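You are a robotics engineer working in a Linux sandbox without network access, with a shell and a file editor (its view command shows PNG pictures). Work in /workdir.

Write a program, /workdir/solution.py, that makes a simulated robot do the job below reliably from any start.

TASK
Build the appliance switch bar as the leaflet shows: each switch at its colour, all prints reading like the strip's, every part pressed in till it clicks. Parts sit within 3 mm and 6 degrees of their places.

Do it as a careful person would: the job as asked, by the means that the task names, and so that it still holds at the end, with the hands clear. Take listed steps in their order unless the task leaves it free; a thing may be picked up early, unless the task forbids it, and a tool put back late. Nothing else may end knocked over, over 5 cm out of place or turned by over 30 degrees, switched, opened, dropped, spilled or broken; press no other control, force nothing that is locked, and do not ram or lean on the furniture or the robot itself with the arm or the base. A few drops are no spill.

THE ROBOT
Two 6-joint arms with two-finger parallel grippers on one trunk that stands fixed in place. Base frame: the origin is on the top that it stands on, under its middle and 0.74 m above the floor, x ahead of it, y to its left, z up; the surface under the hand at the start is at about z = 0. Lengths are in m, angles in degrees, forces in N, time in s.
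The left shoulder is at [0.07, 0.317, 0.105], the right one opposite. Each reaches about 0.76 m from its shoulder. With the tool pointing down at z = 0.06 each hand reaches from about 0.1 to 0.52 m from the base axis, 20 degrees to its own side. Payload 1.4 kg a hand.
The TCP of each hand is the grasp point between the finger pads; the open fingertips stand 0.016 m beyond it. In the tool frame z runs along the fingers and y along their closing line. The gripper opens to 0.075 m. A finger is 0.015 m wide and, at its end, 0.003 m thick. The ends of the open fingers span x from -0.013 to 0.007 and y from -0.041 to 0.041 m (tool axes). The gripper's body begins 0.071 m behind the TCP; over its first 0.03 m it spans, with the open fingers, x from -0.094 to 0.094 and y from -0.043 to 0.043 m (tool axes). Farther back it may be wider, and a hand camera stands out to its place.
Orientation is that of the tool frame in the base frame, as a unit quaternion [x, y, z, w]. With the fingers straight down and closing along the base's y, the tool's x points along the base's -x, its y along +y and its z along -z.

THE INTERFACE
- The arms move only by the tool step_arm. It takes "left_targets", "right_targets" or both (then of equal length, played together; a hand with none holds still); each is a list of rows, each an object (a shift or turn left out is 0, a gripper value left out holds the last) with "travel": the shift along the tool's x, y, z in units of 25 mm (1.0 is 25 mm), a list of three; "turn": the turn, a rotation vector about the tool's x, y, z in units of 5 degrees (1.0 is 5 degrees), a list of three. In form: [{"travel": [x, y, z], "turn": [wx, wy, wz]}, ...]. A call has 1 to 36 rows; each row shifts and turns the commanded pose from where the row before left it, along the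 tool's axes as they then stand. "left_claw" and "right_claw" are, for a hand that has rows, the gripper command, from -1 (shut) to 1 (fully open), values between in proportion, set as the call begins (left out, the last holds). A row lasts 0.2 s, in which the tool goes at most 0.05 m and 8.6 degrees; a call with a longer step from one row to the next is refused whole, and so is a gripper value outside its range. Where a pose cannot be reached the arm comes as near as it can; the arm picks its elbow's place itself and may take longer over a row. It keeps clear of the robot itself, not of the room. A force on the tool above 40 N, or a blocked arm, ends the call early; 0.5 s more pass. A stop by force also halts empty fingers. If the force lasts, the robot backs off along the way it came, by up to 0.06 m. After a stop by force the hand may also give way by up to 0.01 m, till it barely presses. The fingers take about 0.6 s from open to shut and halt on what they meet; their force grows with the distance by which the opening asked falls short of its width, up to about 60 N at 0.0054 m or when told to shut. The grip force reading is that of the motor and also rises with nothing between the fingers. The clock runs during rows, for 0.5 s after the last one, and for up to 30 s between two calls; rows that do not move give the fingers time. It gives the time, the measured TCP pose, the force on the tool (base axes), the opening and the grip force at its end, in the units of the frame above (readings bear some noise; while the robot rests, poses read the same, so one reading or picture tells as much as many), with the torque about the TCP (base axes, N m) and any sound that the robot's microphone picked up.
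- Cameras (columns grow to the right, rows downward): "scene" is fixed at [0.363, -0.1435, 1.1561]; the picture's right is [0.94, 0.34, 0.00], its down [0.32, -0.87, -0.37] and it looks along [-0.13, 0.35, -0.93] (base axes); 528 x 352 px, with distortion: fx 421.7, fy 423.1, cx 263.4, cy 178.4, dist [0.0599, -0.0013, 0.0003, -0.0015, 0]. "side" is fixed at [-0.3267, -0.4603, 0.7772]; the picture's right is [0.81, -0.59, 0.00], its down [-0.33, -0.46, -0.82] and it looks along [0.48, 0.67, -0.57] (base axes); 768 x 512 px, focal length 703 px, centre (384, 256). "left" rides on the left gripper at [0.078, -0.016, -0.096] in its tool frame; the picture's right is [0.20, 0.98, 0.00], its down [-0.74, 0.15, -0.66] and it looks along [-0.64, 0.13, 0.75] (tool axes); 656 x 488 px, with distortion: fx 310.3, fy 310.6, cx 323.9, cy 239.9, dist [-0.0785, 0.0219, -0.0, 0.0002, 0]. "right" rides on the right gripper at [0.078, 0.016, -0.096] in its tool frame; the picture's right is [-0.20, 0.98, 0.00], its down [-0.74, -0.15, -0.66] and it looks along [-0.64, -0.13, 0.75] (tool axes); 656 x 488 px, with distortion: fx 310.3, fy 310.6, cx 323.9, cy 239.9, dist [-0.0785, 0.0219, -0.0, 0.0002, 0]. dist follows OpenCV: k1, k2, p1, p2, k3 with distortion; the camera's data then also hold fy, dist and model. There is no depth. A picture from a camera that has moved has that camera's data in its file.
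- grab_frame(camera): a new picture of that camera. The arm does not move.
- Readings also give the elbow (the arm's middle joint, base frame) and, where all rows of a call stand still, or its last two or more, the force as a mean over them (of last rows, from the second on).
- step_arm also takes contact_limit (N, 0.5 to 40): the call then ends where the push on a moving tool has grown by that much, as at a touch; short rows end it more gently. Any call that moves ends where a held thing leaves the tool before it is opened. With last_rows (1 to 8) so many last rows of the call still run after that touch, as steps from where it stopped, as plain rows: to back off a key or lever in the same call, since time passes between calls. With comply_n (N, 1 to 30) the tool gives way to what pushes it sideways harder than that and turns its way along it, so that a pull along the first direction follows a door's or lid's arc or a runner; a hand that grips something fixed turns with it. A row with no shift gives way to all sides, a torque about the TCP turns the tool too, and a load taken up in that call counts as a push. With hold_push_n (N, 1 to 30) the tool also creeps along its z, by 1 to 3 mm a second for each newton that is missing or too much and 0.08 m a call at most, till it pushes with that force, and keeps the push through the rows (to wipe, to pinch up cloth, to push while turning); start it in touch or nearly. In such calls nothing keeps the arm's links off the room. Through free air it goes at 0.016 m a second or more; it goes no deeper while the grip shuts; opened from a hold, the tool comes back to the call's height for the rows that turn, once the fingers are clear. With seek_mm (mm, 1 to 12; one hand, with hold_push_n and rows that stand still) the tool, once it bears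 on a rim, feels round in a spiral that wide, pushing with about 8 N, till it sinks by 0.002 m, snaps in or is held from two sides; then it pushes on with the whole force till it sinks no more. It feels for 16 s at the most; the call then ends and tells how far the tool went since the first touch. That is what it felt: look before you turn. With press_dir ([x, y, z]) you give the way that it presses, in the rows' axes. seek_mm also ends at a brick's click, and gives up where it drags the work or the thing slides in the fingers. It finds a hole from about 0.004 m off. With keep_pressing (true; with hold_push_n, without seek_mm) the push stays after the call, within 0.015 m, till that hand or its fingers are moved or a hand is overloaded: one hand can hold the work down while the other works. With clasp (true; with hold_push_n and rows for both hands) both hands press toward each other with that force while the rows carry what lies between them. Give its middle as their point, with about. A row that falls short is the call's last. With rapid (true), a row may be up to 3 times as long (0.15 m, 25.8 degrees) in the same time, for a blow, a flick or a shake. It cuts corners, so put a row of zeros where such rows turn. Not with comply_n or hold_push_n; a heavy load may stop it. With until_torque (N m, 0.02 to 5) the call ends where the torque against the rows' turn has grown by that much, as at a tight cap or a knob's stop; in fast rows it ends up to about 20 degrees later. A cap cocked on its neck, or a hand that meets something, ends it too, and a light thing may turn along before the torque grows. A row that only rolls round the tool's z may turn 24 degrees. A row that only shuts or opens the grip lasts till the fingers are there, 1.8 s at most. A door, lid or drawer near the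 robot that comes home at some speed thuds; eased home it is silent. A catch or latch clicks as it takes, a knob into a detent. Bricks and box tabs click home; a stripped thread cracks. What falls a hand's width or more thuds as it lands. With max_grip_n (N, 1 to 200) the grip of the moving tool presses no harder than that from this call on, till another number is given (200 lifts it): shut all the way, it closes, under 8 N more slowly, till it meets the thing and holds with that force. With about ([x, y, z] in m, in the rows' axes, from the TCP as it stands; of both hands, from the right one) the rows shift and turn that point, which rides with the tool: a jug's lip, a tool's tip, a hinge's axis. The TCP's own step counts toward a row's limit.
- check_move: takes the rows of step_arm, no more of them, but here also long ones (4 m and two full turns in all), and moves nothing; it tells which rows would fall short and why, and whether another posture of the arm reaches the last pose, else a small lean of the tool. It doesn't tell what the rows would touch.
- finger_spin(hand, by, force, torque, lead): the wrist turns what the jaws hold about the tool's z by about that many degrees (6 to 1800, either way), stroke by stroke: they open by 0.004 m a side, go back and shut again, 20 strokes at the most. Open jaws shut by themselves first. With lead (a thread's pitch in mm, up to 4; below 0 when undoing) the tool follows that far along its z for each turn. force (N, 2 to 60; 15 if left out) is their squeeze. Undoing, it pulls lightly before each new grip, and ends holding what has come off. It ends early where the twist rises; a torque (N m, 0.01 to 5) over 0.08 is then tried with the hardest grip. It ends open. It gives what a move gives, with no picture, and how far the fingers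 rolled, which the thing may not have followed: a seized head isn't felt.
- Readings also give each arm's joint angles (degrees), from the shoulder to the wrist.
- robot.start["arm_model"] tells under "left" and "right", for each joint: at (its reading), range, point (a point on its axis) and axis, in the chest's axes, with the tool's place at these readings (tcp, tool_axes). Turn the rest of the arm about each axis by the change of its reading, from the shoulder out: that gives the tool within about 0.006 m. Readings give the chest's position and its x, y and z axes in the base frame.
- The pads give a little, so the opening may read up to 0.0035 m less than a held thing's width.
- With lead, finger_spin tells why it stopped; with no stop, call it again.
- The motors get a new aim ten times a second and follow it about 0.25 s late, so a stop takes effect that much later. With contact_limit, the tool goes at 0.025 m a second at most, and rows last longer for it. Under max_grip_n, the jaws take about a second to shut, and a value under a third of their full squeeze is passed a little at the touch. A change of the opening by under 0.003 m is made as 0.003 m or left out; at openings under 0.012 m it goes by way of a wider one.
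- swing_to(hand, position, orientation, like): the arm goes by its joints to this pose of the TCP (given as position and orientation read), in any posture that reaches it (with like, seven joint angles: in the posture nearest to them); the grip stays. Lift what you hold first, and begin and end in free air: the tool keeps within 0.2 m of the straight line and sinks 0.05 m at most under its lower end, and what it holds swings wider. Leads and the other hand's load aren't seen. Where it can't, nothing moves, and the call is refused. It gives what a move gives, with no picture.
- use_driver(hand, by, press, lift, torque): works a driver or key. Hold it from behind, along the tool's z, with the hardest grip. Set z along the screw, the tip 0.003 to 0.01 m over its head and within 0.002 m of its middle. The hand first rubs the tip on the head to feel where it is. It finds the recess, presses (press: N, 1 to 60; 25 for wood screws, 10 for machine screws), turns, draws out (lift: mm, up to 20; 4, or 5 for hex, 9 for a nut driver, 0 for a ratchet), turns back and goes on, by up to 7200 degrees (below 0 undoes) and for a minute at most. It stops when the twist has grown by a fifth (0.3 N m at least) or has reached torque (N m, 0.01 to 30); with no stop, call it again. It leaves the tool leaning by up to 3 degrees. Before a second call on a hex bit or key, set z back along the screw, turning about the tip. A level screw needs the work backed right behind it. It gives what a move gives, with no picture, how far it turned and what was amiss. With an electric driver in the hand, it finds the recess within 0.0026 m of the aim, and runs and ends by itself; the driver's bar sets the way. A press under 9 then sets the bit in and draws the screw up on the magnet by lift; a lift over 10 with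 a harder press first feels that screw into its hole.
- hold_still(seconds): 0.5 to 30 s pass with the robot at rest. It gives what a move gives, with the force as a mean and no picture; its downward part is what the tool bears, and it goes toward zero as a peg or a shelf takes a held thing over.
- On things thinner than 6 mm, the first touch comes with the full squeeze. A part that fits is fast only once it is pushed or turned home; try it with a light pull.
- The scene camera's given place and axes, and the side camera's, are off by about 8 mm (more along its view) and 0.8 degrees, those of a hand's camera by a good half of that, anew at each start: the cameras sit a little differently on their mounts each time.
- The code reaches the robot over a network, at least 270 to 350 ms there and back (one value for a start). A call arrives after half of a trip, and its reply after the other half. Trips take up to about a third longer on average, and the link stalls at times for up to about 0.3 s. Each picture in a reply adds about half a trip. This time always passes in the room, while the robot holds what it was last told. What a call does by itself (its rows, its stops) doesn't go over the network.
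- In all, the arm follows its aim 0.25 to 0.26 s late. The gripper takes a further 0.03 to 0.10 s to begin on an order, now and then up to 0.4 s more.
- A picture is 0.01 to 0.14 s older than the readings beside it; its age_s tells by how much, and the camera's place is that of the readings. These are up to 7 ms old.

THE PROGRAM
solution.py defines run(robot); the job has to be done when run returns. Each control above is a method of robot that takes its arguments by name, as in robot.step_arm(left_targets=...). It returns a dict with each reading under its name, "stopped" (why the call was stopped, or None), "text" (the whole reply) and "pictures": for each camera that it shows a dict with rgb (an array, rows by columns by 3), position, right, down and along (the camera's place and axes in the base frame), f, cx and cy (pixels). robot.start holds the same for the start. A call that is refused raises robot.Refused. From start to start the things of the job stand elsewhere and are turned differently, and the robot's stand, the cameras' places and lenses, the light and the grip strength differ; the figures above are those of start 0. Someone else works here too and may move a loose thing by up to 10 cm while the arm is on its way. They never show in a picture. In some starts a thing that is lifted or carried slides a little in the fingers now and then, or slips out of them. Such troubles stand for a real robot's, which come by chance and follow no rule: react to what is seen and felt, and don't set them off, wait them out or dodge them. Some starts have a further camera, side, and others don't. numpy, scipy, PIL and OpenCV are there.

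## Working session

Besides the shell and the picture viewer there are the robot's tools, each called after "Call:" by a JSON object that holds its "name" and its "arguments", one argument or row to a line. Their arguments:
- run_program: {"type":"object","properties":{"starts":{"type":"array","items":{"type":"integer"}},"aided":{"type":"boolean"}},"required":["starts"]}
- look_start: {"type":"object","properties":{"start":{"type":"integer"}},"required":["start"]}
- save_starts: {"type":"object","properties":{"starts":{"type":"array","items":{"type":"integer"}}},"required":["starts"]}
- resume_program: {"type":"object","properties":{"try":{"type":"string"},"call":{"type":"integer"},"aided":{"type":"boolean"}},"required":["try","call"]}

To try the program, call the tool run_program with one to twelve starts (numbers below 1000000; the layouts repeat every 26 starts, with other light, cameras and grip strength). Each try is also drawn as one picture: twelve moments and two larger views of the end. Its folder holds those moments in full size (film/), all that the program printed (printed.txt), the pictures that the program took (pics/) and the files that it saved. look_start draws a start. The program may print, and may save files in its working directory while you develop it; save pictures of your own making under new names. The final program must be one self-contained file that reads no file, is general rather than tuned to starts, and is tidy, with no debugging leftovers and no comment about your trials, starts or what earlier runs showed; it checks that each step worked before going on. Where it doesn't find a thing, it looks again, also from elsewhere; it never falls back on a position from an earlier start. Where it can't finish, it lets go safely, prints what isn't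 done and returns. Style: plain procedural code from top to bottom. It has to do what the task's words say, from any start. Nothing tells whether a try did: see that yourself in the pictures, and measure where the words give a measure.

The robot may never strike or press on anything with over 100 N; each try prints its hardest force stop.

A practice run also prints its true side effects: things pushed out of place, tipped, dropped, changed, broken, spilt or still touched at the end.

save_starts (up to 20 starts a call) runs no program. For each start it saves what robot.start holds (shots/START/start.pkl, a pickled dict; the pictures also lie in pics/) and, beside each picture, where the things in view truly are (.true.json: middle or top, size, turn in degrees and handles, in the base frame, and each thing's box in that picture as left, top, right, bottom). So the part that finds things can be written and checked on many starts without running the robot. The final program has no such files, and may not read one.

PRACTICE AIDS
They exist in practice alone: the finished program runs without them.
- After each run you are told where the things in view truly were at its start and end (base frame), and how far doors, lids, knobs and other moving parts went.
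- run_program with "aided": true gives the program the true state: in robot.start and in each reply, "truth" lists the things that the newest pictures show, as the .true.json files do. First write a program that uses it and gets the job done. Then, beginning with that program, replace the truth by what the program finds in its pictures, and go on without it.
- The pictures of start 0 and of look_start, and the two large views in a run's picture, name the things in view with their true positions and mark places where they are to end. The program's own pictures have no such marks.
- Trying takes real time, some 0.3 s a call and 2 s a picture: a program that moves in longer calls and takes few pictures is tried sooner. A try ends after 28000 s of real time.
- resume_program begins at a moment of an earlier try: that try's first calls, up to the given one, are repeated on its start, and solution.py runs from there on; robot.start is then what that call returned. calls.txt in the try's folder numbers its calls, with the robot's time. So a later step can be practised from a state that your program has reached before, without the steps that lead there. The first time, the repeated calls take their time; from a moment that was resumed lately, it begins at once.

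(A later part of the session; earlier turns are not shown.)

View /workdir/runs/052_start219/film.png

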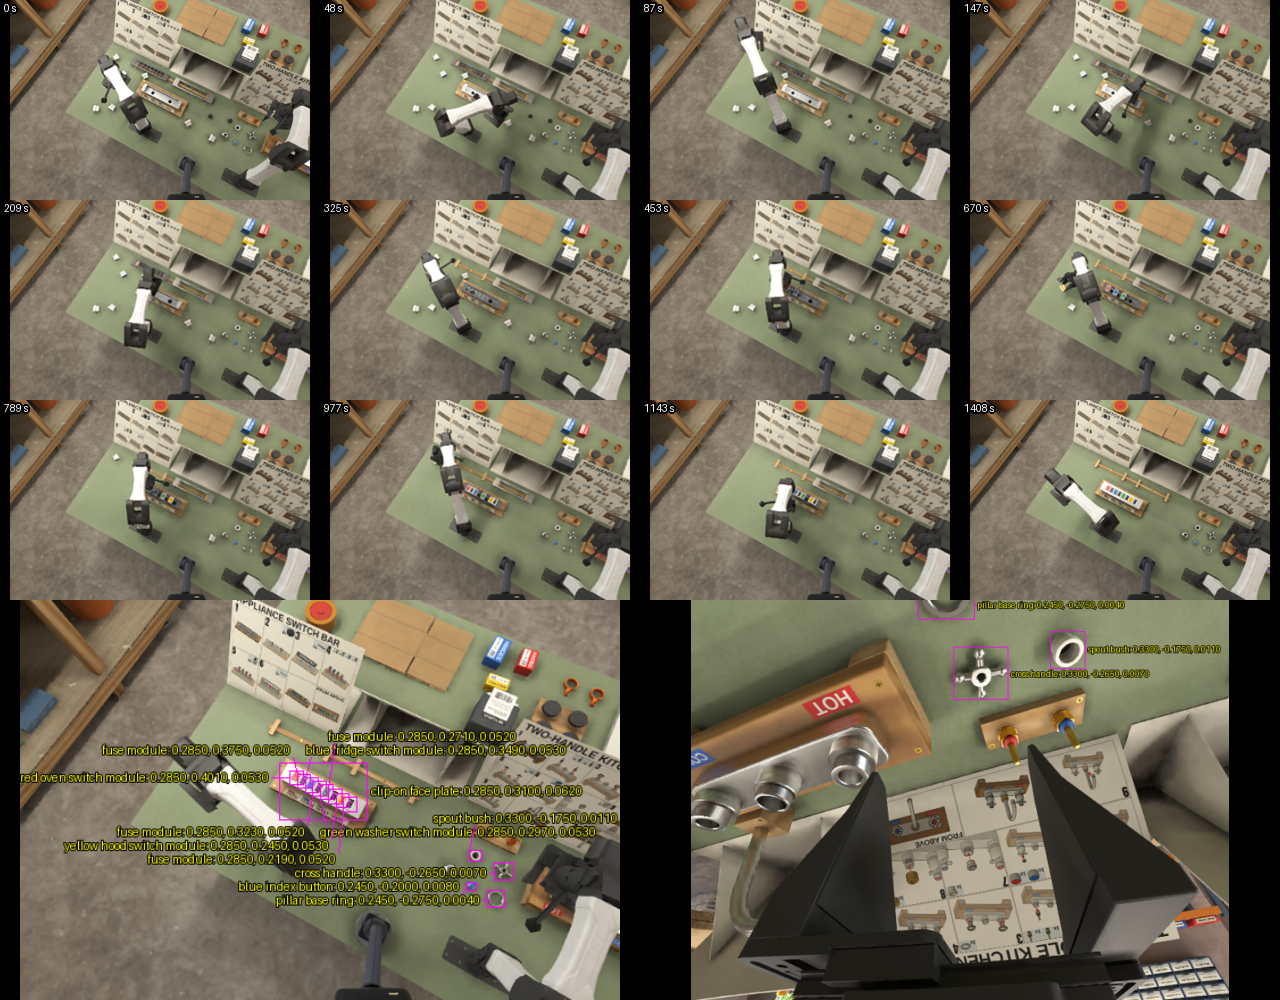

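```bash
cd /workdir; sed -n 1,300p src/3_vision.py
```

```text
# ---------------------------------------------------------------- fitting shapes to pictures

def make_view(picture, camera=None):
    """An undistorted picture with its camera's pose and maps of its edges by direction."""
    lens = np.array([(picture["f"], 0, picture["cx"]), (0, picture.get("fy", picture["f"]), picture["cy"]), (0, 0, 1)])
    size = picture["rgb"].shape[1::-1]
    distortion = np.array(picture.get("dist", np.zeros(5)), float)
    maps = cv2.initUndistortRectifyMap(lens, distortion, None, lens, size, cv2.CV_32F)
    rgb = cv2.remap(picture["rgb"].astype(np.float32), *maps, cv2.INTER_CUBIC, borderMode=cv2.BORDER_REPLICATE)
    rgb = cv2.GaussianBlur(np.clip(rgb, 0, 255), (0, 0), 0.6)
    if camera is None:
        camera = shift(*np.multiply(picture["position"], 1000))
        axes = np.transpose([picture[k] for k in ("right", "down", "along")])
        camera[:3, :3] = Rotation.from_matrix(axes).as_matrix()
    return Record(rgb=rgb, lens=lens, size=np.array(size), camera=camera, screens=[], edge_maps={})


def edge_maps(view, blur):
    if 0 not in view.edge_maps:
        soft = cv2.GaussianBlur(np.sqrt(view.rgb + 8), (0, 0), 0.7)
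        dx, dy = (cv2.Sobel(soft, cv2.CV_32F, k, 1 - k, scale=1 / 8) for k in (1, 0))
        xx, xy, yy = ((a * b).sum(2) for a, b in ((dx, dx), (dx, dy), (dy, dy)))
        strength, angle = (xx + yy) / (xx + yy + 0.12), np.arctan2(2 * xy, xx - yy)
        view.edge_maps[0] = [strength * np.maximum(np.cos(angle - np.float32(k * np.pi / 4)), 0) ** 2 for k in range(8)]
    if blur not in view.edge_maps:
        kernel = cv2.getStructuringElement(cv2.MORPH_ELLIPSE, (blur | 1, blur | 1))
        maps = np.array([cv2.GaussianBlur(cv2.dilate(one, kernel), (0, 0), blur / 2) for one in view.edge_maps[0]])
        maps -= 0.6 * maps.mean(0)
        maps[:, [0, -1]] = maps[:, :, [0, -1]] = 0
        view.edge_maps[blur] = maps
    return view.edge_maps[blur]


def project(view, points, pose=np.eye(4)):
    seen = carry(inv(view.camera) @ pose, points) @ view.lens.T
    return seen[..., :2] / np.maximum(seen[..., 2:], 1e-3)


def in_frame(view, pixels, border):
    return ((pixels > border) & (pixels < view.size - 1 - border)).all(-1)


def colours_at(view, pixels):
    pixels = np.atleast_3d(pixels.astype(np.float32)).reshape(len(pixels), -1, 2)
    return cv2.remap(view.rgb, pixels, None, cv2.INTER_LINEAR, borderMode=cv2.BORDER_REPLICATE)


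def visible_edges(view, shape, pose, screens=None):
    """The shape's edge points that can be seen, with the edges' normals in the picture."""
    pixels = project(view, shape.points, pose)
    along = project(view, shape.points + shape.directions, pose) - pixels
    length = norm(along, axis=1)
    shown = in_frame(view, pixels, 4) & (length > 0.15)
    if shape.planes is not None:
        shown[shown] = ~hidden(shape.planes, shape.points[shown], (inv(pose) @ view.camera)[:3, 3])
    if screens is not None:
        shown[shown] = ~hidden(screens, carry(pose, shape.points[shown]), view.camera[:3, 3])
    return shape.points[shown], along[shown, ::-1] * (-1, 1) / length[shown, None]


def rate(view, shape, poses, blur, screens=None, most=160):
    """How well each of some like poses of the shape lies on the picture's edges."""
    points, normals = visible_edges(view, shape, poses[0], screens)
    if len(points) < 12:
        return np.zeros(len(poses))
    every = len(points) // most + 1
    layer = np.round(np.arctan2(normals[::every, 1], normals[::every, 0]) * 8 / np.pi).astype(int) % 8

    def score(some):
        x, y = np.moveaxis(np.clip(project(view, points[::every], some) + 0.5, 0, view.size - 1).astype(int), -1, 0)
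        return edge_maps(view, blur)[layer, y, x].mean(1)

    return in_batches(score, poses)


def edge_offsets(view, pixels, normals, reach):
    """How far along its normal the picture has an edge for each pixel, and how far to trust it."""
    steps = np.arange(-reach - 2.0, reach + 3)
    across = pixels[:, None] + steps[:, None] * normals[:, None]
    profile = sum(colours_at(view, across + k * normals[:, None, ::-1] * (-1, 1)) for k in (-2, 0, 2)) / 3
    slope = norm(profile[:, 2:] - profile[:, :-2], axis=2) / 2
    middle = slope[:, 1:-1]
    contrast = middle / np.sqrt(profile[:, 2:-2].mean(2) / 128 + 0.15)
    peaks = (middle >= slope[:, :-2]) & (middle > slope[:, 2:]) & (contrast > 4.5)
    merit = peaks * np.sqrt(contrast) * np.exp(-(steps[2:-2] / reach) ** 2)
    row, best = np.arange(len(pixels)), merit.argmax(1)
    a, b, c = (slope[row, best + k] for k in range(3))
    trust = peaks[row, best] * np.minimum(1, contrast[row, best] / 16)
    return np.where(trust > 0, steps[best + 2] + 0.5 * (a - c) / np.minimum(a - 2 * b + c, -1e-6), 0), trust


def align(view, shape, pose, pivot, doubt, screens=None, move=np.zeros(6), reaches=(6, 4, 3, 2, 2)):
    """Moves the shape about the pivot, within the doubt, till its edges lie on the picture's."""
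    local, prior = inv(pivot) @ pose, np.diag(1 / np.square(doubt))
    for reach in reaches:
        points, normals = visible_edges(view, shape, pivot @ twist(move) @ local, screens)
        if len(points) < 12:
            return Record(pose=pose, score=0, count=0)
        pixels = project(view, points, pivot @ twist(move) @ local)
        offsets, trust = edge_offsets(view, pixels, normals, reach)
        nudged = project(view, points, pivot @ twist(move + np.eye(6) * 0.01) @ local)
        slope = ((nudged - pixels) * normals).sum(2).T / 0.01
        change = np.zeros(6)
        for _ in range(4):
            misses = offsets - slope @ change
            weights = trust / (1 + (misses * 4 / reach) ** 2) ** 2 * 4 / reach ** 2
            knowledge = slope.T @ (slope * weights[:, None])
            change = np.linalg.solve(knowledge + prior, slope.T @ (weights * offsets) - prior @ move)
        move = move + change
    hits = (trust > 0) & (np.abs(misses) < 0.8)
    return Record(pose=pivot @ twist(move) @ local, score=hits.mean(), count=len(points), knowledge=knowledge)


def best_of(fits):
    return max(fits, key=lambda one: one.score, default=None)


def fit(view, shape, pose, pivot, doubt, screens=None, enough=0.7, tries=3):
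    """Like align, but if that fails it searches the whole doubt from coarse to fine."""
    doubt = np.array(doubt, float)
    best = align(view, shape, pose, pivot, doubt, screens)
    for _ in range(tries):
        if best.score >= enough:
            break
        moves = np.zeros((1, 6))
        for blur, share in ((9, 1), (5, 0.4), (3, 0.15)):
            parents = moves[job.random.integers(len(moves), size=2500)]
            moves = np.r_[moves, parents + job.random.normal(size=parents.shape) * doubt * share]
            moves = moves[np.argsort(-rate(view, shape, pivot @ twist(moves) @ inv(pivot) @ pose, blur, screens))[:12]]
        best = best_of([best] + [align(view, shape, pose, pivot, doubt, screens, move) for move in moves[[0, 5]]])
    return best


def calibrate_mount(hand, view):
    """Finds where the camera sits on the gripper from the edges of the fingers."""
    edges = []
    for side, corners in ((-1, [(7.44, 2.83, 15.96), (6.8, 0, 15.96), (7.57, 7.74, -11.82), (7.62, 21.11, -44),
                                (-4.98, -0.4, 14.61), (-45.9, 2.05, -32)]),
                          (1, [(7.77, 2.69, 15.7), (6.78, 0, 15.7), (8.08, 7.29, -11.96), (8.21, 22.11, -48),
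                               (-4.59, -0.38, 14.54), (-45.5, 1.83, -32)])):
        corners = (np.array(corners) + (0, hand.width / 2, 0)) * (1, side * hand.side, 1)
        edges += list(corners[[(0, 2), (2, 3), (0, 1), (4, 5)], :])
    points, directions = spread_along(edges, 1)
    fingers = Record(points=points, directions=directions, planes=None)
    view.camera = hand.mount
    result = fit(view, fingers, np.eye(4), shift(*hand.mount[:3, 3]), (5, 5, 5, 0.3, 0.3, 0.3), enough=0.9)
    if result.score > 0.6:
        hand.mount = inv(result.pose) @ hand.mount
    return result.score > 0.6


def bar_with(parts):
    """The bar and the parts as one shape, less the grommets, which show few edges."""
    pieces = [(BAR, np.eye(4))] + [(SHAPES[part.kind], part.pose) for part in parts if part.kind != "grommet"]
    return Record(points=np.concatenate([carry(pose, shape.points) for shape, pose in pieces]),
                  directions=np.concatenate([shape.directions @ pose[:3, :3].T for shape, pose in pieces]),
                  planes=faces(np.concatenate([carry(pose, shape.solids) for shape, pose in pieces])))


def fit_bar(view, bar, tool, doubt, screens, thorough):
    """Most of the bar's edges run along it and still match when it is off lengthwise, so slid fits are tried too."""
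    first = fit(view, bar, np.eye(4), tool, doubt, screens, *((0.82, 10) if thorough else (0.65, 2)))
    moves = untwist(inv(tool) @ shift((-6, -3, 3, 6), 0, 0) @ first.pose @ tool)
    slid = best_of(align(view, bar, np.eye(4), tool, doubt, screens, move) for move in moves)
    return slid if slid.score > first.score + 0.04 else first


def look(hand):
    """A picture from the hand, placed by the bar where that is in sight, else by the arm's model."""
    picture = take_picture(hand.name)
    tool = tool_at(hand, hand.q)
    view = make_view(picture, tool @ hand.mount)
    gripper = list(gripper_solids(hand.width))
    held = [] if hand.held is None else list(carry(hand.grip, SHAPES[hand.held.kind].solids))
    screens = faces([*carry(tool, np.array(gripper + held)), *arm_solids(hand, hand.q)[:-2], *LEAFLETS])
    slope = sensitivity(hand, hand.q)
    floor = np.array([0.45, 0.45, 0.45, 0.17, 0.17, 0.17])
    doubt = np.sqrt(np.diag(slope @ hand.doubt @ slope.T) + 4 * floor ** 2)
    bar = bar_with(part for part in job.parts if part.fitted)
    view.placed = False
    if len(visible_edges(view, bar, np.eye(4), screens)[0]) > 70:
        result = fit_bar(view, bar, tool, doubt, screens, not hand.calibrated)
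        view.placed = result.score > (0.5 if hand.calibrated else 0.62) and result.count > 70
        if view.placed:
            tool = inv(result.pose) @ tool
            learn(hand, hand.q, tool, np.diag(floor ** 2) + 4 * inv(result.knowledge + np.eye(6) * 1e-3))
    view.hand, view.tool, view.camera = hand, tool, tool @ hand.mount
    view.bias = inv(tool) @ tool_at(hand, hand.q)
    if hand.held is not None:
        hand.held.pose = tool @ hand.grip
    view.screens = [*carry(tool, np.array(gripper)), *arm_solids(hand, hand.q)[:-2]]
    view.doubt = np.where(view.placed, floor * 2, doubt)
    if view.placed:
        read_strip(view)
    return view


def search_bar(view):
    """The best fit of the bar on the bench, if any, in the frame that the view's camera is given in."""
    places = lattice(np.arange(120, 460, 6), np.arange(-150, 520, 6))
    places = places[np.argsort(norm(places - places.mean(0), axis=1))]
    blur = 3 if view.camera[2, 3] > 600 else 9
    board = np.r_[lattice((-150, -138, 138, 150), (-30, 0, 30), [18]), lattice(np.arange(-120, 121, 40), [45], [18])]
    guesses = []
    for angle in np.arange(-126, -53, 4):
        poses = shift(*places.T, 0) @ turn("z", angle)
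        poses = poses[in_frame(view, project(view, poses[:, :3, 3]), 20)]
        if len(poses):
            red, green, _ = np.moveaxis(colours_at(view, project(view, board, poses)), -1, 0)
            scores = rate(view, BAR, poses, blur) * (red > 1.13 * green).mean(1)
            guesses += [(scores[k], poses[k]) for k in np.argsort(-scores)[:40:10]]
    guesses.sort(key=lambda guess: -guess[0])
    doubt = (8, 8, 8, 1, 1, 3) if blur == 3 else (15, 15, 12, 4, 4, 4)
    return best_of(fit(view, BAR, pose, pose, doubt, tries=int(blur > 3))
                   for score, pose in guesses[:12] if score > 0.6 * guesses[0][0])


# ---------------------------------------------------------------- recognising the parts

LEGIBLE = 1000  # the evidence for a module's kind once its print has been read


def hue_name(colours):
    """The rocker colour of each pixel, or "" where it is too pale or too dark for one."""
    hue, saturation, value = cv2.cvtColor(np.float32(colours).reshape(-1, 1, 3) / 255, cv2.COLOR_RGB2HSV)[:, 0].T
    names = np.select([(hue < 14) | (hue > 330), (hue > 38) & (hue < 66) & (saturation > 0.6),
                       (hue > 112) & (hue < 170) & (saturation > 0.42), (hue > 195) & (hue < 250)], COLOURS, "")
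    return np.where((saturation > 0.33) & (saturation * value > 0.1), names, "")


def commonest_hue(colours, share):
    names = hue_name(colours)
    best = max(COLOURS, key=lambda name: (names == name).sum())
    return best if (names == best).mean() > share else "fuse"


def read_print(view, pose, kind):
    """1 where the module's print (a word over a bar) is upright, -1 where it is upside down, 0 where illegible."""
    patch = lattice(np.arange(-7.5, 7.6, 0.5), np.arange(-13, 13.1, 0.5), [LABEL if kind == "fuse" else ROCKER])
    grey = colours_at(view, project(view, patch, pose)).mean(2).reshape(31, 53) * (-1 if kind == "yellow" else 1)
    x, y = np.abs(patch[:, 0]).reshape(31, 53)[4:-4, 4:-4], patch[:, 1].reshape(31, 53)[4:-4, 4:-4]
    if kind == "fuse":
        ink = 1.0 * (x < 5.8) * (np.abs(y - 6.4) < 2.3) + (x < 4.8) * (np.abs(y + 7.5) < 0.9)
    else:
        ink = 0.4 * (np.abs(y - 6.3) < 1.7) + (x < 3.6) * (np.abs(y + 7.6) < 1.4)
    grey, *prints = (cv2.GaussianBlur(one, (0, 0), 1) - cv2.GaussianBlur(one, (0, 1), 7)
                     for one in map(np.float32, (grey, ink, ink[:, ::-1])))
    upright, reverse = (cv2.matchTemplate(grey, one, cv2.TM_CCOEFF_NORMED).max() for one in prints)
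    return np.sign(upright - reverse) * (max(upright, reverse) > 0.82 and abs(upright - reverse) > 0.1)


def read_module(view, part, screens):
    """Reads a module's colour and which way its print runs. Glare hides colours, so their lack counts for little."""
    eye = (inv(part.pose) @ view.camera)[:3, 3]
    face = lattice(np.arange(-7.5, 8), np.arange(-12.5, 13), [FLANGE + 1.5])
    rim = np.r_[lattice([-9.6, 9.6], np.arange(-12.5, 13), [FLANGE + 1.7]),
                lattice(np.arange(-7.5, 8), [-14.3, 14.3], [FLANGE + 1.7])]
    outward = np.where(np.abs(rim[:, 0]) > 9, np.sign(rim[:, 0]) * eye[0], np.sign(rim[:, 1]) * eye[1])
    points, facing = np.r_[face, rim], np.r_[np.full(len(face), eye[2] - FLANGE), 2 * outward] / norm(eye)
    pixels = project(view, points, part.pose)
    shown = (facing > 0.25) & in_frame(view, pixels, 2) & ~hidden(SHAPES["module"].planes, points, eye, 0.6)
    shown &= ~hidden(screens, carry(part.pose, points), view.camera[:3, 3], 1)
    area = facing[shown].sum() * (view.lens[0, 0] / norm(eye)) ** 2
    if area < 25:
        return
    kind = commonest_hue(colours_at(view, pixels[shown]), 0.35)
    way = read_print(view, part.pose, kind) if shown[:len(face)].mean() > 0.85 and area > 150 else 0
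    evidence = LEGIBLE if way else min(area, 600) if kind != "fuse" else 25 * (area > 250)
    if evidence > 0.7 * part.evidence:
        part.kind, part.evidence = kind, evidence
    if way < 0:
        part.pose = part.pose @ turn("z", 180)


def read_strip(view):
    """Notes the colour of the strip's mark at each slot that is in full view; a fuse has none."""
    screens = screens_for(view)
    for x, votes in zip(SLOTS, job.strip):
        points = lattice(x + np.arange(-8, 9, 4), (-38, -35.5), [18.2])
        pixels = project(view, points)
        if in_frame(view, pixels, 4).all() and not hidden(screens, points, view.camera[:3, 3]).any():
            votes.append(commonest_hue(colours_at(view, pixels), 0.5))


def screens_for(view, part=None):
    others = [carry(other.pose, SHAPES[other.kind].solids) for other in job.parts if other is not part]
    return faces([*view.screens, *BAR.solids, *LEAFLETS, *(solid for solids in others for solid in solids)])


def is_bench(colours):
    """The bench is a pale green."""
    red, green, blue = np.moveaxis(np.log(colours + 6), -1, 0)
    greenness = green - (red + blue) / 2
    return (greenness > 0.075) & (greenness < 0.5) & (red - green < 0.04)


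def is_grey(colours):
    return (colours[..., 0] < 1.3 * colours[..., 2] + 2) & ~is_bench(colours)
```

```bash
cd /workdir; sed -n 301,570p src/3_vision.py
```

```text
def is_see_through(view, kind, pose):
    """Whether the picture shows the edges of the bar and the frames that a part in this pose would hide."""
    behind = bar_with(part for part in job.parts if part.fitted or part.kind in FRAMES)
    points, normals = visible_edges(view, behind, np.eye(4), faces(view.screens))
    covered = hidden(faces(carry(pose, SHAPES[kind].solids)), points, view.camera[:3, 3], -1)
    if covered.sum() < 12:
        return False
    offsets, trust = edge_offsets(view, project(view, points[covered]), normals[covered], 2)
    return (trust * (np.abs(offsets) < 1.2)).mean() > 0.55


def looks_right(view, kind, pose, screens):
    """Whether the picture has the part's colour where it would be: a frame is grey, a grommet black, a module white."""
    if kind in FRAMES:
        points = carry(pose, RAILS)
    elif kind == "grommet":
        points = carry(pose, circle(0, 0, CAP / 2, 9))
    else:
        solids = carry(pose, SHAPES[kind].solids)
        quads = sides(solids[:2])[faces(solids[:2])[..., 2].T > 0.6]
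        rims = np.concatenate([quads, (quads + np.roll(quads, 1, 1)) / 2], 1)
        points = (0.86 * rims + 0.14 * rims.mean(1, keepdims=True)).reshape(-1, 3)
        screens = np.concatenate([screens, faces(solids)], 1)
    points = points[in_frame(view, project(view, points), 2) & ~hidden(screens, points, view.camera[:3, 3])]
    everything = view.rgb[::8, ::8].reshape(-1, 3)
    if len(points) < 3 or not is_bench(everything).any():
        return False
    colours = colours_at(view, project(view, points))[:, 0]
    if kind in FRAMES:
        return is_grey(colours).mean() > 0.45
    brightness = np.percentile(colours.mean(1), 65) / np.median(everything[is_bench(everything)].mean(1))
    is_alike = brightness < 0.8 if kind == "grommet" else brightness > 0.88 and is_bench(colours).mean() < 0.6
    return is_alike and not is_see_through(view, kind, pose)


def fixtures(kind, form="solids"):
    """The planes of what a part of this kind could lie on or against, the leaflets without their safety margin."""
    parts = [part for part in job.parts if part.fitted or part.kind in FRAMES and part.kind != kind]
    solids = [solid for part in parts for solid in carry(part.pose, getattr(SHAPES[part.kind], form))]
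    return faces([*BAR.solids, *RACK, *(solid + (0, 10, 0) for solid in LEAFLETS), *solids])


def on_support(kind, points):
    """The points, brought to the height of the bench or the level surface above it."""
    planes, points = fixtures(kind, "hull"), np.multiply(points, (1.0, 1.0, 0.0))
    levels = (BOX_TOP + GRID_THICK, FLOOR, 18, 12, 6)
    points[:, 2] = np.select([distance(planes, points + (0, 0, z - 2)) < 0 for z in levels], levels)
    return points


def at_rest(part):
    """The part's pose, set down on what is under it, if it is close to a way of resting there."""
    up = part.pose[2, :3]
    for rest in RESTS[part.kind]:
        ups = (rest @ turn("z", np.arange(0, 360, 3 if part.kind == "grommet" else 180)))[:, 2, :3]
        for height in rest[2, 3] + np.r_[0, on_support(part.kind, [part.pose[:3, 3]])[:, 2]]:
            if (ups @ up).max() > 0.99 and abs(part.pose[2, 3] - height) < 4:
                pose = part.pose @ twist(np.r_[0, 0, 0, np.degrees(np.cross(ups[(ups @ up).argmax()], up))])
                return raised(pose, height - pose[2, 3])
    return None


def least_score(kind):
    """The share of its edges that a part must show; a black one shows few."""
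    return 0.44 if kind == "grommet" else 0.53


def new_part(kind, pose, score):
    return Record(kind=kind, pose=pose, score=score, fitted=False, evidence=0, failures=0, misses=0,
                  upside_down=False)


def could_lie(kind, pose, planes, leeway):
    """Whether the part would neither float nor be sunk into something."""
    points = carry(pose, SHAPES[kind].points)
    return -leeway < min(distance(planes, points).min(), points[:, 2].min()) < leeway + 4


def match(view, kind, places, turns, screens, doubt, tried, blur):
    """The fits that pass for a part at one of the places, turned in one of the ways."""
    shape, planes, guesses = SHAPES[kind], fixtures(kind), []
    places = places[np.argsort(norm(places - places.mean(0), axis=1))]
    for turned in turns:
        poses = shift(*places.T) @ turned
        scores = rate(view, shape, poses, blur, most=70)
        guesses.append((scores.max(), poses[scores.argmax()].copy()))
    guesses.sort(key=lambda guess: -guess[0])
    results = [fit(view, shape, pose, shift(*pose[:3, 3]), np.hypot(doubt, view.doubt), screens, tries=int(blur > 5))
               for _, pose in guesses[:tried]]
    return [new_part(kind, result.pose, result.score) for result in results
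            if result.score > least_score(kind) and result.count > (80 if blur > 5 else 30)
            and could_lie(kind, result.pose, planes, 2.8 + view.doubt[2])
            and looks_right(view, kind, result.pose, screens)]


def search_resting(view, kind, place, screens):
    """Fits of a module or grommet that rests on something level about this place."""
    places, found = on_support(kind, lattice(np.arange(-18, 19, 3), np.arange(-18, 19, 3), [0]) + place), []
    blur = 3 if norm(view.camera[:3, 3] - places[0]) > 230 else 5
    for rest in RESTS[kind]:
        angles = np.arange(0, 360 if abs(rest[2, 2]) < 0.9 else 180 if kind == "module" else 1, 10)
        turns = turn("z", angles) @ shift(*-carry(rest, (0, 0, -5 * (kind == "module")))[:2], 0) @ rest
        found += match(view, kind, places, turns, screens, (4, 4, 1, 1, 1, 8), 5 if rest is ON_SIDE else 2, blur)
    highest = 8 if kind == "grommet" else 26
    return [part for part in found if part.score > 0.6 or at_rest(part) is not None and part.pose[2, 3] < highest]


def search_fallen(view, kind, screens, around=None):
    """Fits of a module or grommet that lies on or against whatever stands on the bench, a module in any pose."""
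    eye, bench = view.camera[:3, 3], is_bench(view.rgb)
    brightness = view.rgb.mean(2) / np.median(view.rgb.mean(2)[bench]) if bench.any() else bench
    alike = ~bench & (view.rgb[..., 0] < 1.2 * view.rgb[..., 1])
    alike &= brightness < 0.8 if kind == "grommet" else brightness > 0.35
    places = lattice(np.arange(*BENCH[:2], 4), np.arange(*BENCH[2:], 4), (13, 31, 70, 84))
    places = places[norm(places - eye, axis=1) < 300 if around is None else norm(places - around, axis=1) < 32]
    places = places[in_plain_sight(view, places)]
    x, y = project(view, places).astype(int).T
    places = places[cv2.blur(alike.astype(np.float32), (25, 25))[y, x] > 0.35]
    gap = np.minimum(distance(fixtures(kind), places), places[:, 2])
    places = places[(gap > 4) & (gap < 20) & ~hidden(screens, places, eye, -3)]
    spins = Rotation.from_quat(job.random.normal(size=(1200, 4))).as_rotvec()
    turns, found = twist(np.degrees(np.c_[0 * spins, spins])) @ shift(0, 0, 5), []
    while len(places) > 5:
        near = norm(places - places[0], axis=1) < (60 if kind in MODULES else 32)
        if kind in MODULES:
            found += match(view, kind, places[near], turns, screens, (4, 4, 6, 8, 8, 8), 16, 9)
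        else:
            found += search_resting(view, kind, places[near].mean(0), screens)
        places = places[~near]
    return [part for part in found if part.score > least_score(kind) + 0.18]


def best_lengthwise(view, shape, result, screens):
    """A frame that runs out of the picture also matches when slid along itself. Gives the fit that explains most."""
    slid = [align(view, shape, pose, pose, (3, 1, 1, 0.5, 0.5, 0.5), screens)
            for pose in result.pose @ shift(np.arange(-15, 16) * 5.2, 0, 0)]
    return max([result, *slid], key=lambda one: one.count * (2 * one.score - 1) + 25 * (one is result))


def refit(view, part, share=0.65):
    """Looks for the part close to where it was. Gives True, False, or None if that place is out of sight."""
    shape, screens = SHAPES[part.kind], screens_for(view, part)
    whole = (~hidden(shape.planes, shape.points, (inv(part.pose) @ view.camera)[:3, 3])).sum()
    if len(visible_edges(view, shape, part.pose, screens)[0]) < whole * (0.3 if part.kind in FRAMES else share):
        return None
    pose, doubt = at_rest(part), (2.5, 2.5, 1, 1, 1, 4)
    if pose is None:
        pose, doubt = part.pose, doubt if part.kind in FRAMES and part.pose[2, 2] > 0.999 else (3, 3, 3, 4, 4, 4)
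    result = fit(view, shape, pose, shift(*pose[:3, 3]), np.hypot(doubt, view.doubt), screens, 0.68, 2)
    if part.kind in FRAMES:
        result = best_lengthwise(view, shape, result, screens)
    if result.score < least_score(part.kind) or not looks_right(view, part.kind, result.pose, screens):
        return False
    part.pose, part.score = result.pose, result.score
    if part.kind in MODULES:
        read_module(view, part, screens)
    return True


def reconsider(view, part, score):
    """Whether another pose at its place suits the part better.
    A grommet looks much alike in all its poses, and next to a fixture a module may lean."""
    screens, place = screens_for(view, part), part.pose[:3, 3]
    rivals = search_resting(view, "grommet", place, screens) if part.kind == "grommet" else []
    if part.kind in MODULES and distance(fixtures(part.kind), carry(part.pose, SHAPES[part.kind].points)).min() < 8:
        rivals += search_fallen(view, part.kind, screens, place)
    best = best_of(rival for rival in rivals if rival.score > score + 0.07 and is_new(rival, part))
    if best is not None:
        dbg('  RECONSIDERED', '%.2f -> %.2f' % (score, best.score), part.pose[2, :3], best.pose[2, :3], best.pose[:3, 3] - place)
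        part.pose, part.score, part.evidence = best.pose, best.score, min(part.evidence, LEGIBLE - 1)
    return best is not None


def in_plain_sight(view, points):
    rays = view.camera[:3, 3] - points
    ranges = norm(rays, axis=1)
    return (in_frame(view, project(view, points), 22) & (ranges < 400) & (rays[:, 2] > 0.55 * ranges)
            & ~hidden(faces(view.screens), points, view.camera[:3, 3], 7))


def forget(part):
    job.parts = [other for other in job.parts if other is not part]


def is_new(part, but=None):
    place = part.pose[:3, 3]
    others = [other for other in job.parts if other.kind not in FRAMES and other is not but]
    return is_over_bench(place, 8) and all(norm(place - other.pose[:3, 3]) > 18 for other in others)


def adopt(view, found):
    """Adds the best of some fits to the list of parts, and gives it."""
    part = best_of(filter(is_new, found))
    if part is not None:
        if part.kind in MODULES:
            read_module(view, part, screens_for(view))
        job.parts.append(part)
    return part


def is_edge_on(view, poses):
    rays = view.camera[:3, 3] - poses[..., :3, 3]
    return (rays * poses[..., :3, 2]).sum(-1) < 0.4 * norm(rays, axis=-1)


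def search_frame(view, kind):
    """The grid or the plate, wherever it lies or leans in this view, or None."""
    shape, screens, planes = SHAPES[kind], screens_for(view), fixtures(kind)
    levels = (0, 10, 20, 30, 40, 50, 60, 70)
    places = lattice(np.arange(*BENCH[:2], 8), np.arange(*BENCH[2:], 5), levels)
    places = places[in_frame(view, project(view, places), 0) & (norm(places - view.camera[:3, 3], axis=1) < 380)]
    places = places[np.argsort(norm(project(view, places) - view.size / 2, axis=1))]
    gaps, found = np.minimum(distance(planes, places + (0, 0, 2)), places[:, 2]), []
    for roll in (0, -12, 12, -24, 24, -40, 40, -60, 60, -80, 80) if len(places) > 500 else ():
        guesses = []
        for angle in range(-90, 90, 3):
            poses = shift(*places[(gaps > -1) & (gaps < 25 + abs(roll) / 4)].T) @ turn("z", angle) @ turn("x", roll)
            scores = rate(view, shape, poses, 9, most=60) - is_edge_on(view, poses)
            best = np.argsort(-scores)[:500]
            scores[best] += is_grey(colours_at(view, project(view, RAILS, poses[best]))).mean(1) / 2
            likely = [k for k in np.argsort(-scores)[:40:2] if could_lie(kind, poses[k], planes, 9)]
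            guesses += zip(scores[likely[:3]], poses[likely[:3]])
        guesses.sort(key=lambda guess: -guess[0])
        results = [fit(view, shape, pose, pose, (8, 6, 8, 10, 5, 3), screens, 0.8, 1) for _, pose in guesses[:12]]
        found += [new_part(kind, result.pose, result.score) for result in results if result.count > 90
                  and result.score > 0.75 and could_lie(kind, result.pose, planes, 3.5 + view.doubt[2])
                  and looks_right(view, kind, result.pose, screens) and not is_edge_on(view, result.pose)]
        if found and best_of(found).score > 0.85:
            break
    return best_of(found)


def notice(view, but=None):
    """Brings the list of loose parts up to date with what this view shows."""
    for part in [part for part in job.parts if not part.fitted and part is not view.hand.held and part is not but]:
        if in_plain_sight(view, part.pose[None, :3, 3])[0] and refit(view, part) is False and part.kind not in FRAMES:
            forget(part)
    for kind in set(FRAMES) - {part.kind for part in job.parts}:
        job.parts += filter(None, [search_frame(view, kind)])
    pixels = lattice(np.arange(3, view.size[0], 4), np.arange(3, view.size[1], 4))
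    pixels = pixels[~is_bench(colours_at(view, pixels)[:, 0])]
    rays = np.c_[pixels, np.ones(len(pixels))] @ (view.camera[:3, :3] @ inv(view.lens)).T
    eye = view.camera[:3, 3]
    rays = rays[rays[:, 2] < -0.5 * norm(rays, axis=1)]
    points = eye + rays * (12 - eye[2]) / rays[:, 2:]
    points = points[is_over_bench(points) & (norm(points - eye, axis=1) < 420)]
    held = [carry(part.pose, solid) for part in job.parts if part is view.hand.held for solid in SHAPES[part.kind].hull]
    known = faces([*view.screens, *held, *surroundings(view.hand)])
    on_bench = eye + (points - eye) * (eye[2] - 1) / (eye[2] - 12)
    points = points[~hidden(known, on_bench, eye, 3)]
    for _ in range(8):
        if len(points) < 8:
            break
        areas = (4 * norm(points - eye, axis=1) / view.lens[0, 0]) ** 2
        near = norm(points[::3, None] - points, axis=2) < 20
        if (near @ areas).max() < 130:
            break
        place = points[near[(near @ areas).argmax()]].mean(0)
        fits = [search_resting(view, kind, place, screens_for(view)) for kind in ("module", "grommet")]
        part = adopt(view, sum(fits, []))
        if part is not None:
            points = points[~hidden(faces(carry(part.pose, SHAPES[part.kind].hull)), points, eye, 4)]
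        points = points[norm(points - place, axis=1) > 22]
```

```bash
cd /workdir; cat src/4_search.py; cat dev.py | head -60; cat mk.sh; cat sm.py
```

```text
# ---------------------------------------------------------------- looking round

def park(hand):
    """Folds the arm where it is, then swings it aside."""
    anchor(hand)
    follow(hand, [np.r_[hand.aim[0], FOLDED[1:5], hand.aim[5]], hand.aside])


def make_room_for(hand):
    other = job.hands["right" if hand.name == "left" else "left"]
    if np.abs(other.q - other.aside).max() > 5:
        travel(other, other.aside)


def reach_any(hand, postures):
    """Goes to the first of some postures that there is a clear way to."""
    for q in postures[:4]:
        try:
            travel(hand, q, 75)
            return True
        except Trouble:
            continue
    return False


def viewpoints(hand, target, ranges, margin=20):
    """Clear postures from which the hand's camera sees a point, the nearest first."""
    angle, tilt, reach = lattice(np.arange(0, 360, 15), (-25, -12, 0, 12, 25), ranges).T
    sight = np.outer(reach, (-0.33, 0.05 * hand.side, 0.94)) + hand.mount[:3, 3]
    q = joints_for(hand, shift(*target) @ turn("z", angle) @ turn("y", tilt) @ DOWN @ shift(*-sight.T))
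    q = q[slack(q) > 1]
    if len(q):
        planes = faces(surroundings(hand))
        q = q[clearance(hand, q, planes, 75, load_points(hand)) > margin]
        eyes = (tool_at(hand, q) @ hand.mount)[:, :3, 3]
        q = q[[not hidden(planes, [np.add(target, (0, 0, 20))], eye)[0] for eye in eyes]]
    return q[np.argsort(norm((q - hand.q) * EFFORT, axis=1))]


def view_from(hand, q):
    """The view that the hand's camera would have in a posture, without its picture."""
    tool = tool_at(hand, q)
    return Record(camera=tool @ hand.mount, lens=hand.lens, size=hand.size, screens=carry(tool, gripper_solids(75)))


def find_bar():
    """Finds the bar roughly, and with that where the arms stand in its frame."""
    hand = job.hands["left"]
    for swing in (None, -10, -45, 25):
        if swing is None:
            view = make_view(take_picture("scene"))
        else:
            follow(hand, [np.array([swing, -25, 115, 85, 0, 0.0])])
            view = make_view(take_picture("left"), hand.read @ hand.mount)
        result = search_bar(view)
        if result is not None and result.score > 0.4:
            heading = np.degrees(np.arctan2(result.pose[1, 0], result.pose[0, 0]))
            level = shift(*result.pose[:2, 3], 0) @ turn("z", heading)
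            for each in job.hands.values():
                each.stand, each.errors, each.doubt = inv(level) @ each.foot, 0 * ERROR_SIZES, np.diag(ERROR_SIZES ** 2)
                # The tool itself is nearly where it is read, whatever the joints' offsets.
                q = np.array([0, 15, 100, 65, 0, 0.0])
                learn(each, q, tool_at(each, q), np.diag(np.square([14, 14, 5, 30, 30, 30])))
            if calibrate_arm(hand):
                return
    raise Trouble("the bar was not found")


def calibrate_arm(hand):
    """Looks at the bar from unlike postures."""
    make_room_for(hand)
    nearest = np.clip(hand.stand[0, 3], -70, 100)
    tried, sights = [], 0
    for attempt in range(10):
        target = (nearest + (job.random.uniform(-50, 50) if attempt else 0), 0, 40)
        q = viewpoints(hand, target, (190, 230) if attempt < 5 else (190, 240, 290), 25 if sights else 45 - 2 * attempt)
        if len(q):
            novelty = np.min([norm(q - old, axis=1) for old in tried], 0) if tried else -norm(q[:, 4:], axis=1)
            reach_any(hand, q[np.argsort(0.2 * norm(q - hand.q, axis=1) - np.minimum(novelty, 70))])
            tried.append(hand.q)
            sights += look(hand).placed
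            hand.calibrated = sights >= 2
        if sights == 4:
            break
    hand.usable = hand.calibrated
    return hand.calibrated


def call_on(hand):
    """Readies an arm for work."""
    make_room_for(hand)
    if not hand.calibrated and not calibrate_arm(hand):
        raise Trouble("the %s arm can't see the bar" % hand.name)


def explore(found, around=None, fallen=None):
    """Looks over the bench, or the part of it round a place, till found() holds.
    Failing that, the pictures are searched for a part of the fallen kind in any pose."""
    cells = lattice(np.arange(BENCH[0] + 20, BENCH[1] - 40, 30), np.arange(BENCH[2] + 50, BENCH[3] - 20, 30), [20])
    if around is not None:
        cells = cells[norm(cells[:, :2] - around[:2], axis=1) < 130]
    cells[distance(BAR.planes, cells) < 8, 2] = 62
    for hand in job.hands.values():
        cells = cells[distance(faces(arm_solids(hand, hand.q)[:5]), cells) > 8]
    views = []
    for hand, reach in zip(job.hands.values(), (570, 520)):
        for _ in range(20):
            mine = norm(cells[:, :2] - hand.stand[:2, 3], axis=1) < reach
            if found() or not mine.any():
                break
            if not hand.calibrated and not calibrate_arm(hand):
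                break
            make_room_for(hand)
            first = np.argmin(np.where(mine, norm(cells - tool_at(hand, hand.q)[:3, 3], axis=1), np.inf))
            target = cells[mine & (norm(cells - cells[first], axis=1) < 150)].mean(0)
            choices = viewpoints(hand, target, (240, 280))[:60]
            if not len(choices):
                choices = viewpoints(hand, cells[first], (180, 240, 300))[:60]
            gains = [in_plain_sight(view_from(hand, q), cells).sum() for q in choices]
            if reach_any(hand, choices[np.argsort(-np.divide(gains, 150 + norm((choices - hand.q) * EFFORT, axis=1)))]):
                view = look(hand)
                notice(view)
                view.edge_maps.clear()
                views.append(view)
                seen = in_plain_sight(view, cells) & ~hidden(faces([*BAR.solids, *LEAFLETS]), cells, view.camera[:3, 3])
            else:
                seen = np.zeros(len(cells), bool)
            cells = cells[~seen & ((np.arange(len(cells)) != first) | (seen.sum() > 3))]
    if views and fallen in (*MODULES, "grommet") and not found():
        fits = []
        for view in views:
            fits += [(view, part) for part in search_fallen(view, fallen, screens_for(view)) if is_new(part)]
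            view.edge_maps.clear()
        if fits:
            view, part = max(fits, key=lambda pair: pair[1].score)
            adopt(view, [part])
        dbg('  FALLEN', fallen, found() and (job.parts[-1].pose[:3, 3], job.parts[-1].pose[2, :3], job.parts[-1].score))
    return found()


def get_ready(robot):
    job.robot, job.reading = robot, robot.start
    for name in ("left", "right"):
        set_up_hand(name)
    take_reading(robot.start)
    for hand in job.hands.values():
        view = make_view(robot.start["pictures"][hand.name])
        hand.lens, hand.size = view.lens, view.size
        known = calibrate_mount(hand, view)
        park(hand)
        if not known:
            calibrate_mount(hand, make_view(take_picture(hand.name)))
    find_bar()
    # The frames are looked for on the rack first. Like every part, they are taken only where they are then seen.
    job.parts += [new_part(kind, pose, 0) for kind, pose in RACK_PLACES.items()]


# ==== development hooks (not part of the final program)
import pickle as _pk, time as _tm, traceback as _tb, copy as _cp, atexit as _ax
np.set_printoptions(suppress=True, linewidth=200, precision=1)
_SEEN = set(); _LOG = []; _TXT = open('dev.txt', 'w'); _N = [0]
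def dbg(*a):
    print('[%d %.0fs v%d]' % (_N[0], job.reading['time'] if job.reading else 0, len(_LOG) - 1), *a, file=_TXT, flush=True)
class _Spy:
    def __init__(s, r): s._r = r; s.start = r.start; s.Refused = r.Refused
    def __getattr__(s, k):
        def f(**kw):
            _N[0] += 1; r = getattr(s._r, k)(**kw)
            if k in ('grab_frame', 'check_move') and (k not in _SEEN or r.get('heard')): _SEEN.add(k); dbg('  KEYS', k, r.get('heard'), list(r))
            if k == 'grab_frame': s.pic = r['pictures'][kw['camera']]; s.truth = r.get('truth')
            elif k == 'check_move': pass
            else:
                known = ('time', 'left_', 'right_', 'chest', 'left joints', 'right joints')
                extra = [l for l in r['text'].split('\n') if l and not l.startswith(known)]
                if extra or r['stopped']: dbg('  REPLY', k, r['stopped'], '|', extra, [x for x in r if not x.startswith(known) and x not in ('text', 'stopped', 'pictures')])
            return r
        return f
_look = look
def look(hand):
    v = _look(hand); p = dict(job.robot.pic); p['rgb'] = cv2.imencode('.png', p['rgb'])[1]
    _LOG.append(dict(pic=p, tool=v.tool, camera=v.camera, placed=v.placed, doubt=v.doubt, screens=v.screens, hand=_cp.copy(hand), hands={k: _cp.copy(h) for k, h in job.hands.items()},
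                     parts=[_cp.copy(x) for x in job.parts], held=[x is hand.held for x in job.parts], call=_N[0], bias=v.bias, clicks=job.clicks, strip=_cp.deepcopy(job.strip), truth=job.robot.truth))
    dbg('look', hand.name, 'at', v.tool[:3, 3], 'q', hand.q.round(), 'placed' if v.placed else 'doubt %s' % v.doubt, 'bias', untwist(v.bias))
    for t in job.robot.truth or []:
        if t['name'] in ('grid frame', 'clip-on face plate') and t['tilt'] > 30: dbg('  TRUTH', t['name'], t['tilt'], t['yaw'])
    return v
def _parts():
    for p in job.parts: dbg('   part', p.kind, p.pose[:3, 3], 'z', p.pose[:3, 2], 'y', p.pose[:3, 1], 'score %.2f' % p.score, 'ev %d' % p.evidence, 'FITTED' if p.fitted else '')
_run = run
def run(robot):
    t = _tm.time()
    try: _run(_Spy(robot))
    except Exception:
        dbg(_tb.format_exc()); print(_tb.format_exc()[-500:])
    finally:
        _parts(); dbg('real time %.0f cpu %.0f mem %d' % (_tm.time() - t, _tm.process_time(), __import__('resource').getrusage(0).ru_maxrss // 1000)); _pk.dump(_LOG, open('views.pkl', 'wb'))
#!/bin/bash
# mk.sh [extra files]: builds solution.py with the development hooks
cat src/[1-9]*.py "$@" dev.py > solution.py && python -m py_compile solution.py && wc -l solution.py
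# sm.py RUN : one line of events a start
import sys,glob,re,collections
for d in sorted(sum((glob.glob(f'runs/{a}*') for a in sys.argv[1:]),[])):
    out=[];last=None;n=0
    for l in open(d+'/dev.txt'):
        m=re.match(r'\[(\d+) (\d+)s v(-?\d+)\] *(.*)',l)
        if not m:
            if 'Error' in l: out.append(l.strip())
            continue
        t=m[4];e=None
        if t.startswith('TROUBLE'): e='!'+('slip' if 'left the tool' in t else t[8:].replace('the part ','').replace('the ','')[:22])
        elif t.startswith('FITTED'): e=t.split()[1][:3].upper()+('' if t.split()[2]==t.split()[4] else '?')
        elif t.startswith('DROP'): e='\n   DROP-'+t.split()[1][:3]
        elif t.startswith('RECONS'): e='recons'
        elif t.startswith('FALLEN'): e='fallen'+('?' if 'False' in t else '')
        elif t.startswith('NOGRASP'): e='nograsp'
        elif t.startswith('PUT BACK'): e='putback'
        elif t.startswith('PRESS'): e='press'
        elif t.startswith('SHOVE'): e='shove'
        elif t.startswith('BLOCKED'): e='b'
        elif t.startswith('SEEK'): e='seek'
        elif t.startswith('refit False'): e='lost'
        elif t.startswith('PLACE') and re.search(r'-0\.3\]',t): e='topple'
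        elif t.startswith('PICK'): e='.'
        elif 'pop' in t and 'heard' in t: e='POP'
        elif t.startswith('real'): e=' '+t
        if e=='.': out.append('.'); last=None
        elif e and e==last: n+=1; out[-1]=re.sub(r'(x\d+)?(@\d+ )$',r'x%d\2'%n,out[-1])
        elif e: out.append(e+('@'+m[3] if e[0] in '!nlpPs' and e!='PLA' else '')+' '); last=e; n=1
    s=''.join(out); print(d[5:],s if len(s)<1300 else s[:600]+' ... '+s[-250:])
```

```bash
cd /workdir; cat runs/052_*/calls.txt | awk '{$1="";$2="";$3="";print}' | sort | uniq -c | sort -rn | head; grep -h "REPLY" runs/051_*/dev.txt | sed 's/^\[[^]]*\] *//' | cut -c1-170 | sed 's/[0-9.]\+/N/g' | sort | uniq -c | sort -rn | head -20; python sm.py 051; du -sh runs; df -h . | tail -1
```

```text
   4825    step_arm
   1482    grab_frame
    963    check_move
    127    swing_to
    143 REPLY step_arm None | ['heard: snap'] ['heard']
     57 REPLY step_arm None | ['stops so far: N'] ['stops so far']
      3 REPLY step_arm stopped in row N (left hand): the held thing left the tool; the commanded pose is now the measured one | ['stopped in row N (left hand): the held thing lef
      3 REPLY step_arm stopped in row N (left hand): the held thing left the tool; the commanded pose is now the measured one | ['stopped in row N (left hand): the held thing l
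      3 REPLY step_arm stopped in row N (left hand): it sank and bears again, or is held from two sides; the commanded pose is now the measured one | ['the left tool went since t
      2 REPLY step_arm None | ['the left tool went since the first touch: [N, -N, N]'] ['the left tool went since the first touch']
      2 REPLY step_arm None | ['heard: snap', 'stops so far: N'] ['heard', 'stops so far']
      2 REPLY step_arm None | ["left hand out of reach, approached as far as the arm can: row N (row N: the arm would meet the robot's body; short by N m and N degrees)"]
      1 REPLY swing_to None | ['stops so far: N'] ['stops so far']
      1 REPLY step_arm stopped in row N (left hand): the held thing left the tool; the commanded pose is now the measured one | ['heard: thud', 'stopped in row N (left hand): the
      1 REPLY step_arm stopped in row N (left hand): the arm was blocked (arm near the robot's body); the commanded pose is now the measured one | ['stops so far: N', "stopped in
      1 REPLY step_arm None | ['heard: pop'] ['heard']
      1 REPLY step_arm None | ["left hand out of reach, approached as far as the arm can: row N (row N: the arm would meet the robot's body; short by N m and N degrees)"] [
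051_start161 .GRO ..GRO .GRI ..GRE .!no clear way for arm@48 .RED ...YEL .!no clear way for arm@63 ...BLU .!no clear way for arm@73 ...FUS ...FUS .recons ...FUS ....FUS .PLA  real time 790 cpu 75 mem 234 
051_start164 .GRO .!no clear way for arm@25 ..GRO .GRI ...RED ...YEL ..BLU ....GRE ...FUS ..FUS ..FUS ..FUS .seek@124 PLA  real time 772 cpu 61 mem 232 
051_start167 .GRO .!has left fingers@24 .GRO .GRI ...BLU ...GRE ...RED .....YEL .FUS .!no clear way for arm@87 ..FUS .!no clear way for arm@96 .!no clear way for arm@96 .!no clear way for arm@96 shove@96 !no clear way for arm@96 ....b FUS .!no clear way for arm@110 shove@110 !no clear way for arm@110 .!no clear way for arm@112 .!no clear way for arm@112 shove@112 !no clear way for arm@112 shove@112 !no clear way for arm@112 shove@112 !no clear way for arm@112 shove@112 !no clear way for arm@112 shove@112 !no clear way for arm@112 nograsp@113 shove@113 .!no clear way for arm@114 !in recovery arm was st@114 shove@114 lost@116 ..FUS .PLA  real time 831 cpu 88 mem 228 
051_start170 .GRO? press@25 .GRO? press@32 .GRI ..BLU .!slip@48 nograsp@49 .topple ....YEL shove@67 ....GRE .lost@82 .....RED ..recons !slip@98 ..FUS ..FUS ..FUS ....FUS .PLA  real time 856 cpu 85 mem 259 
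051_start171 .lost@26 .GRO ..GRO .GRI ...RED ...POP@65 BLU? press@66 ..GRE ..YEL ..FUS .!arm fell short@90 .!no clear way for arm@90 ...FUS ...FUS ....FUS .PLA  real time 793 cpu 73 mem 256 
051_start173 .GRO .b GRO? press@37 .GRI ...GRE ..BLU ...b RED .......YEL ..FUS ...FUS ..FUS ..FUS .seek@124 PLA  real time 837 cpu 66 mem 259 
051_start181 .GRO ..GRO .GRI ...BLU ...GRE ..RED ...YEL .!slip@74 ..b FUS ..FUS ..FUS ....FUS .PLA  real time 707 cpu 48 mem 233 
051_start187 .GRO ..GRO .GRI ..GRE ..RED ....b seek@67 b !did not go in@67 b seek@73 b !did not go in@73 .YEL ..BLU .!no clear way for arm@88 ...FUS ...FUS ....FUS ....FUS .PLA  real time 919 cpu 79 mem 258 
051_start190 .GRO .!no clear way for arm@21 ..GRO .GRI ...b RED ..BLU ...YEL ...GRE ...FUS ..FUS ..b FUS ..FUS .PLA  real time 775 cpu 58 mem 224 
051_start196 .GRO .GRO? press@25 .GRI ..BLU ..YEL nograsp@46 ....RED shove@63 recons shove@64 recons lost@66 ....GRE ....FUS ..FUS ..FUS ..FUS .seek@118 PLA  real time 791 cpu 73 mem 268 
051_start197 .!has left fingers@19 .GRO ..GRO .GRI ...RED ...BLU ..YEL .!fingers did not get ro@76 ......!slip@87 ..GRE ..FUS ..FUS ..!slip@114 .!slip@117 ..FUS ....b FUS .PLA  real time 899 cpu 91 mem 264 
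051_start199 .!has left fingers@14 .GRO ..GRO .GRI ...GRE ..BLU ...RED ...!slip@79 .recons ...nograsp@89 shove@89 lost@91 ..topple ....YEL ...FUS ...FUS ..FUS ..FUS .PLA  real time 909 cpu 79 mem 265 
23G	runs
/dev/vda        252G   25G   57G  31% /
```

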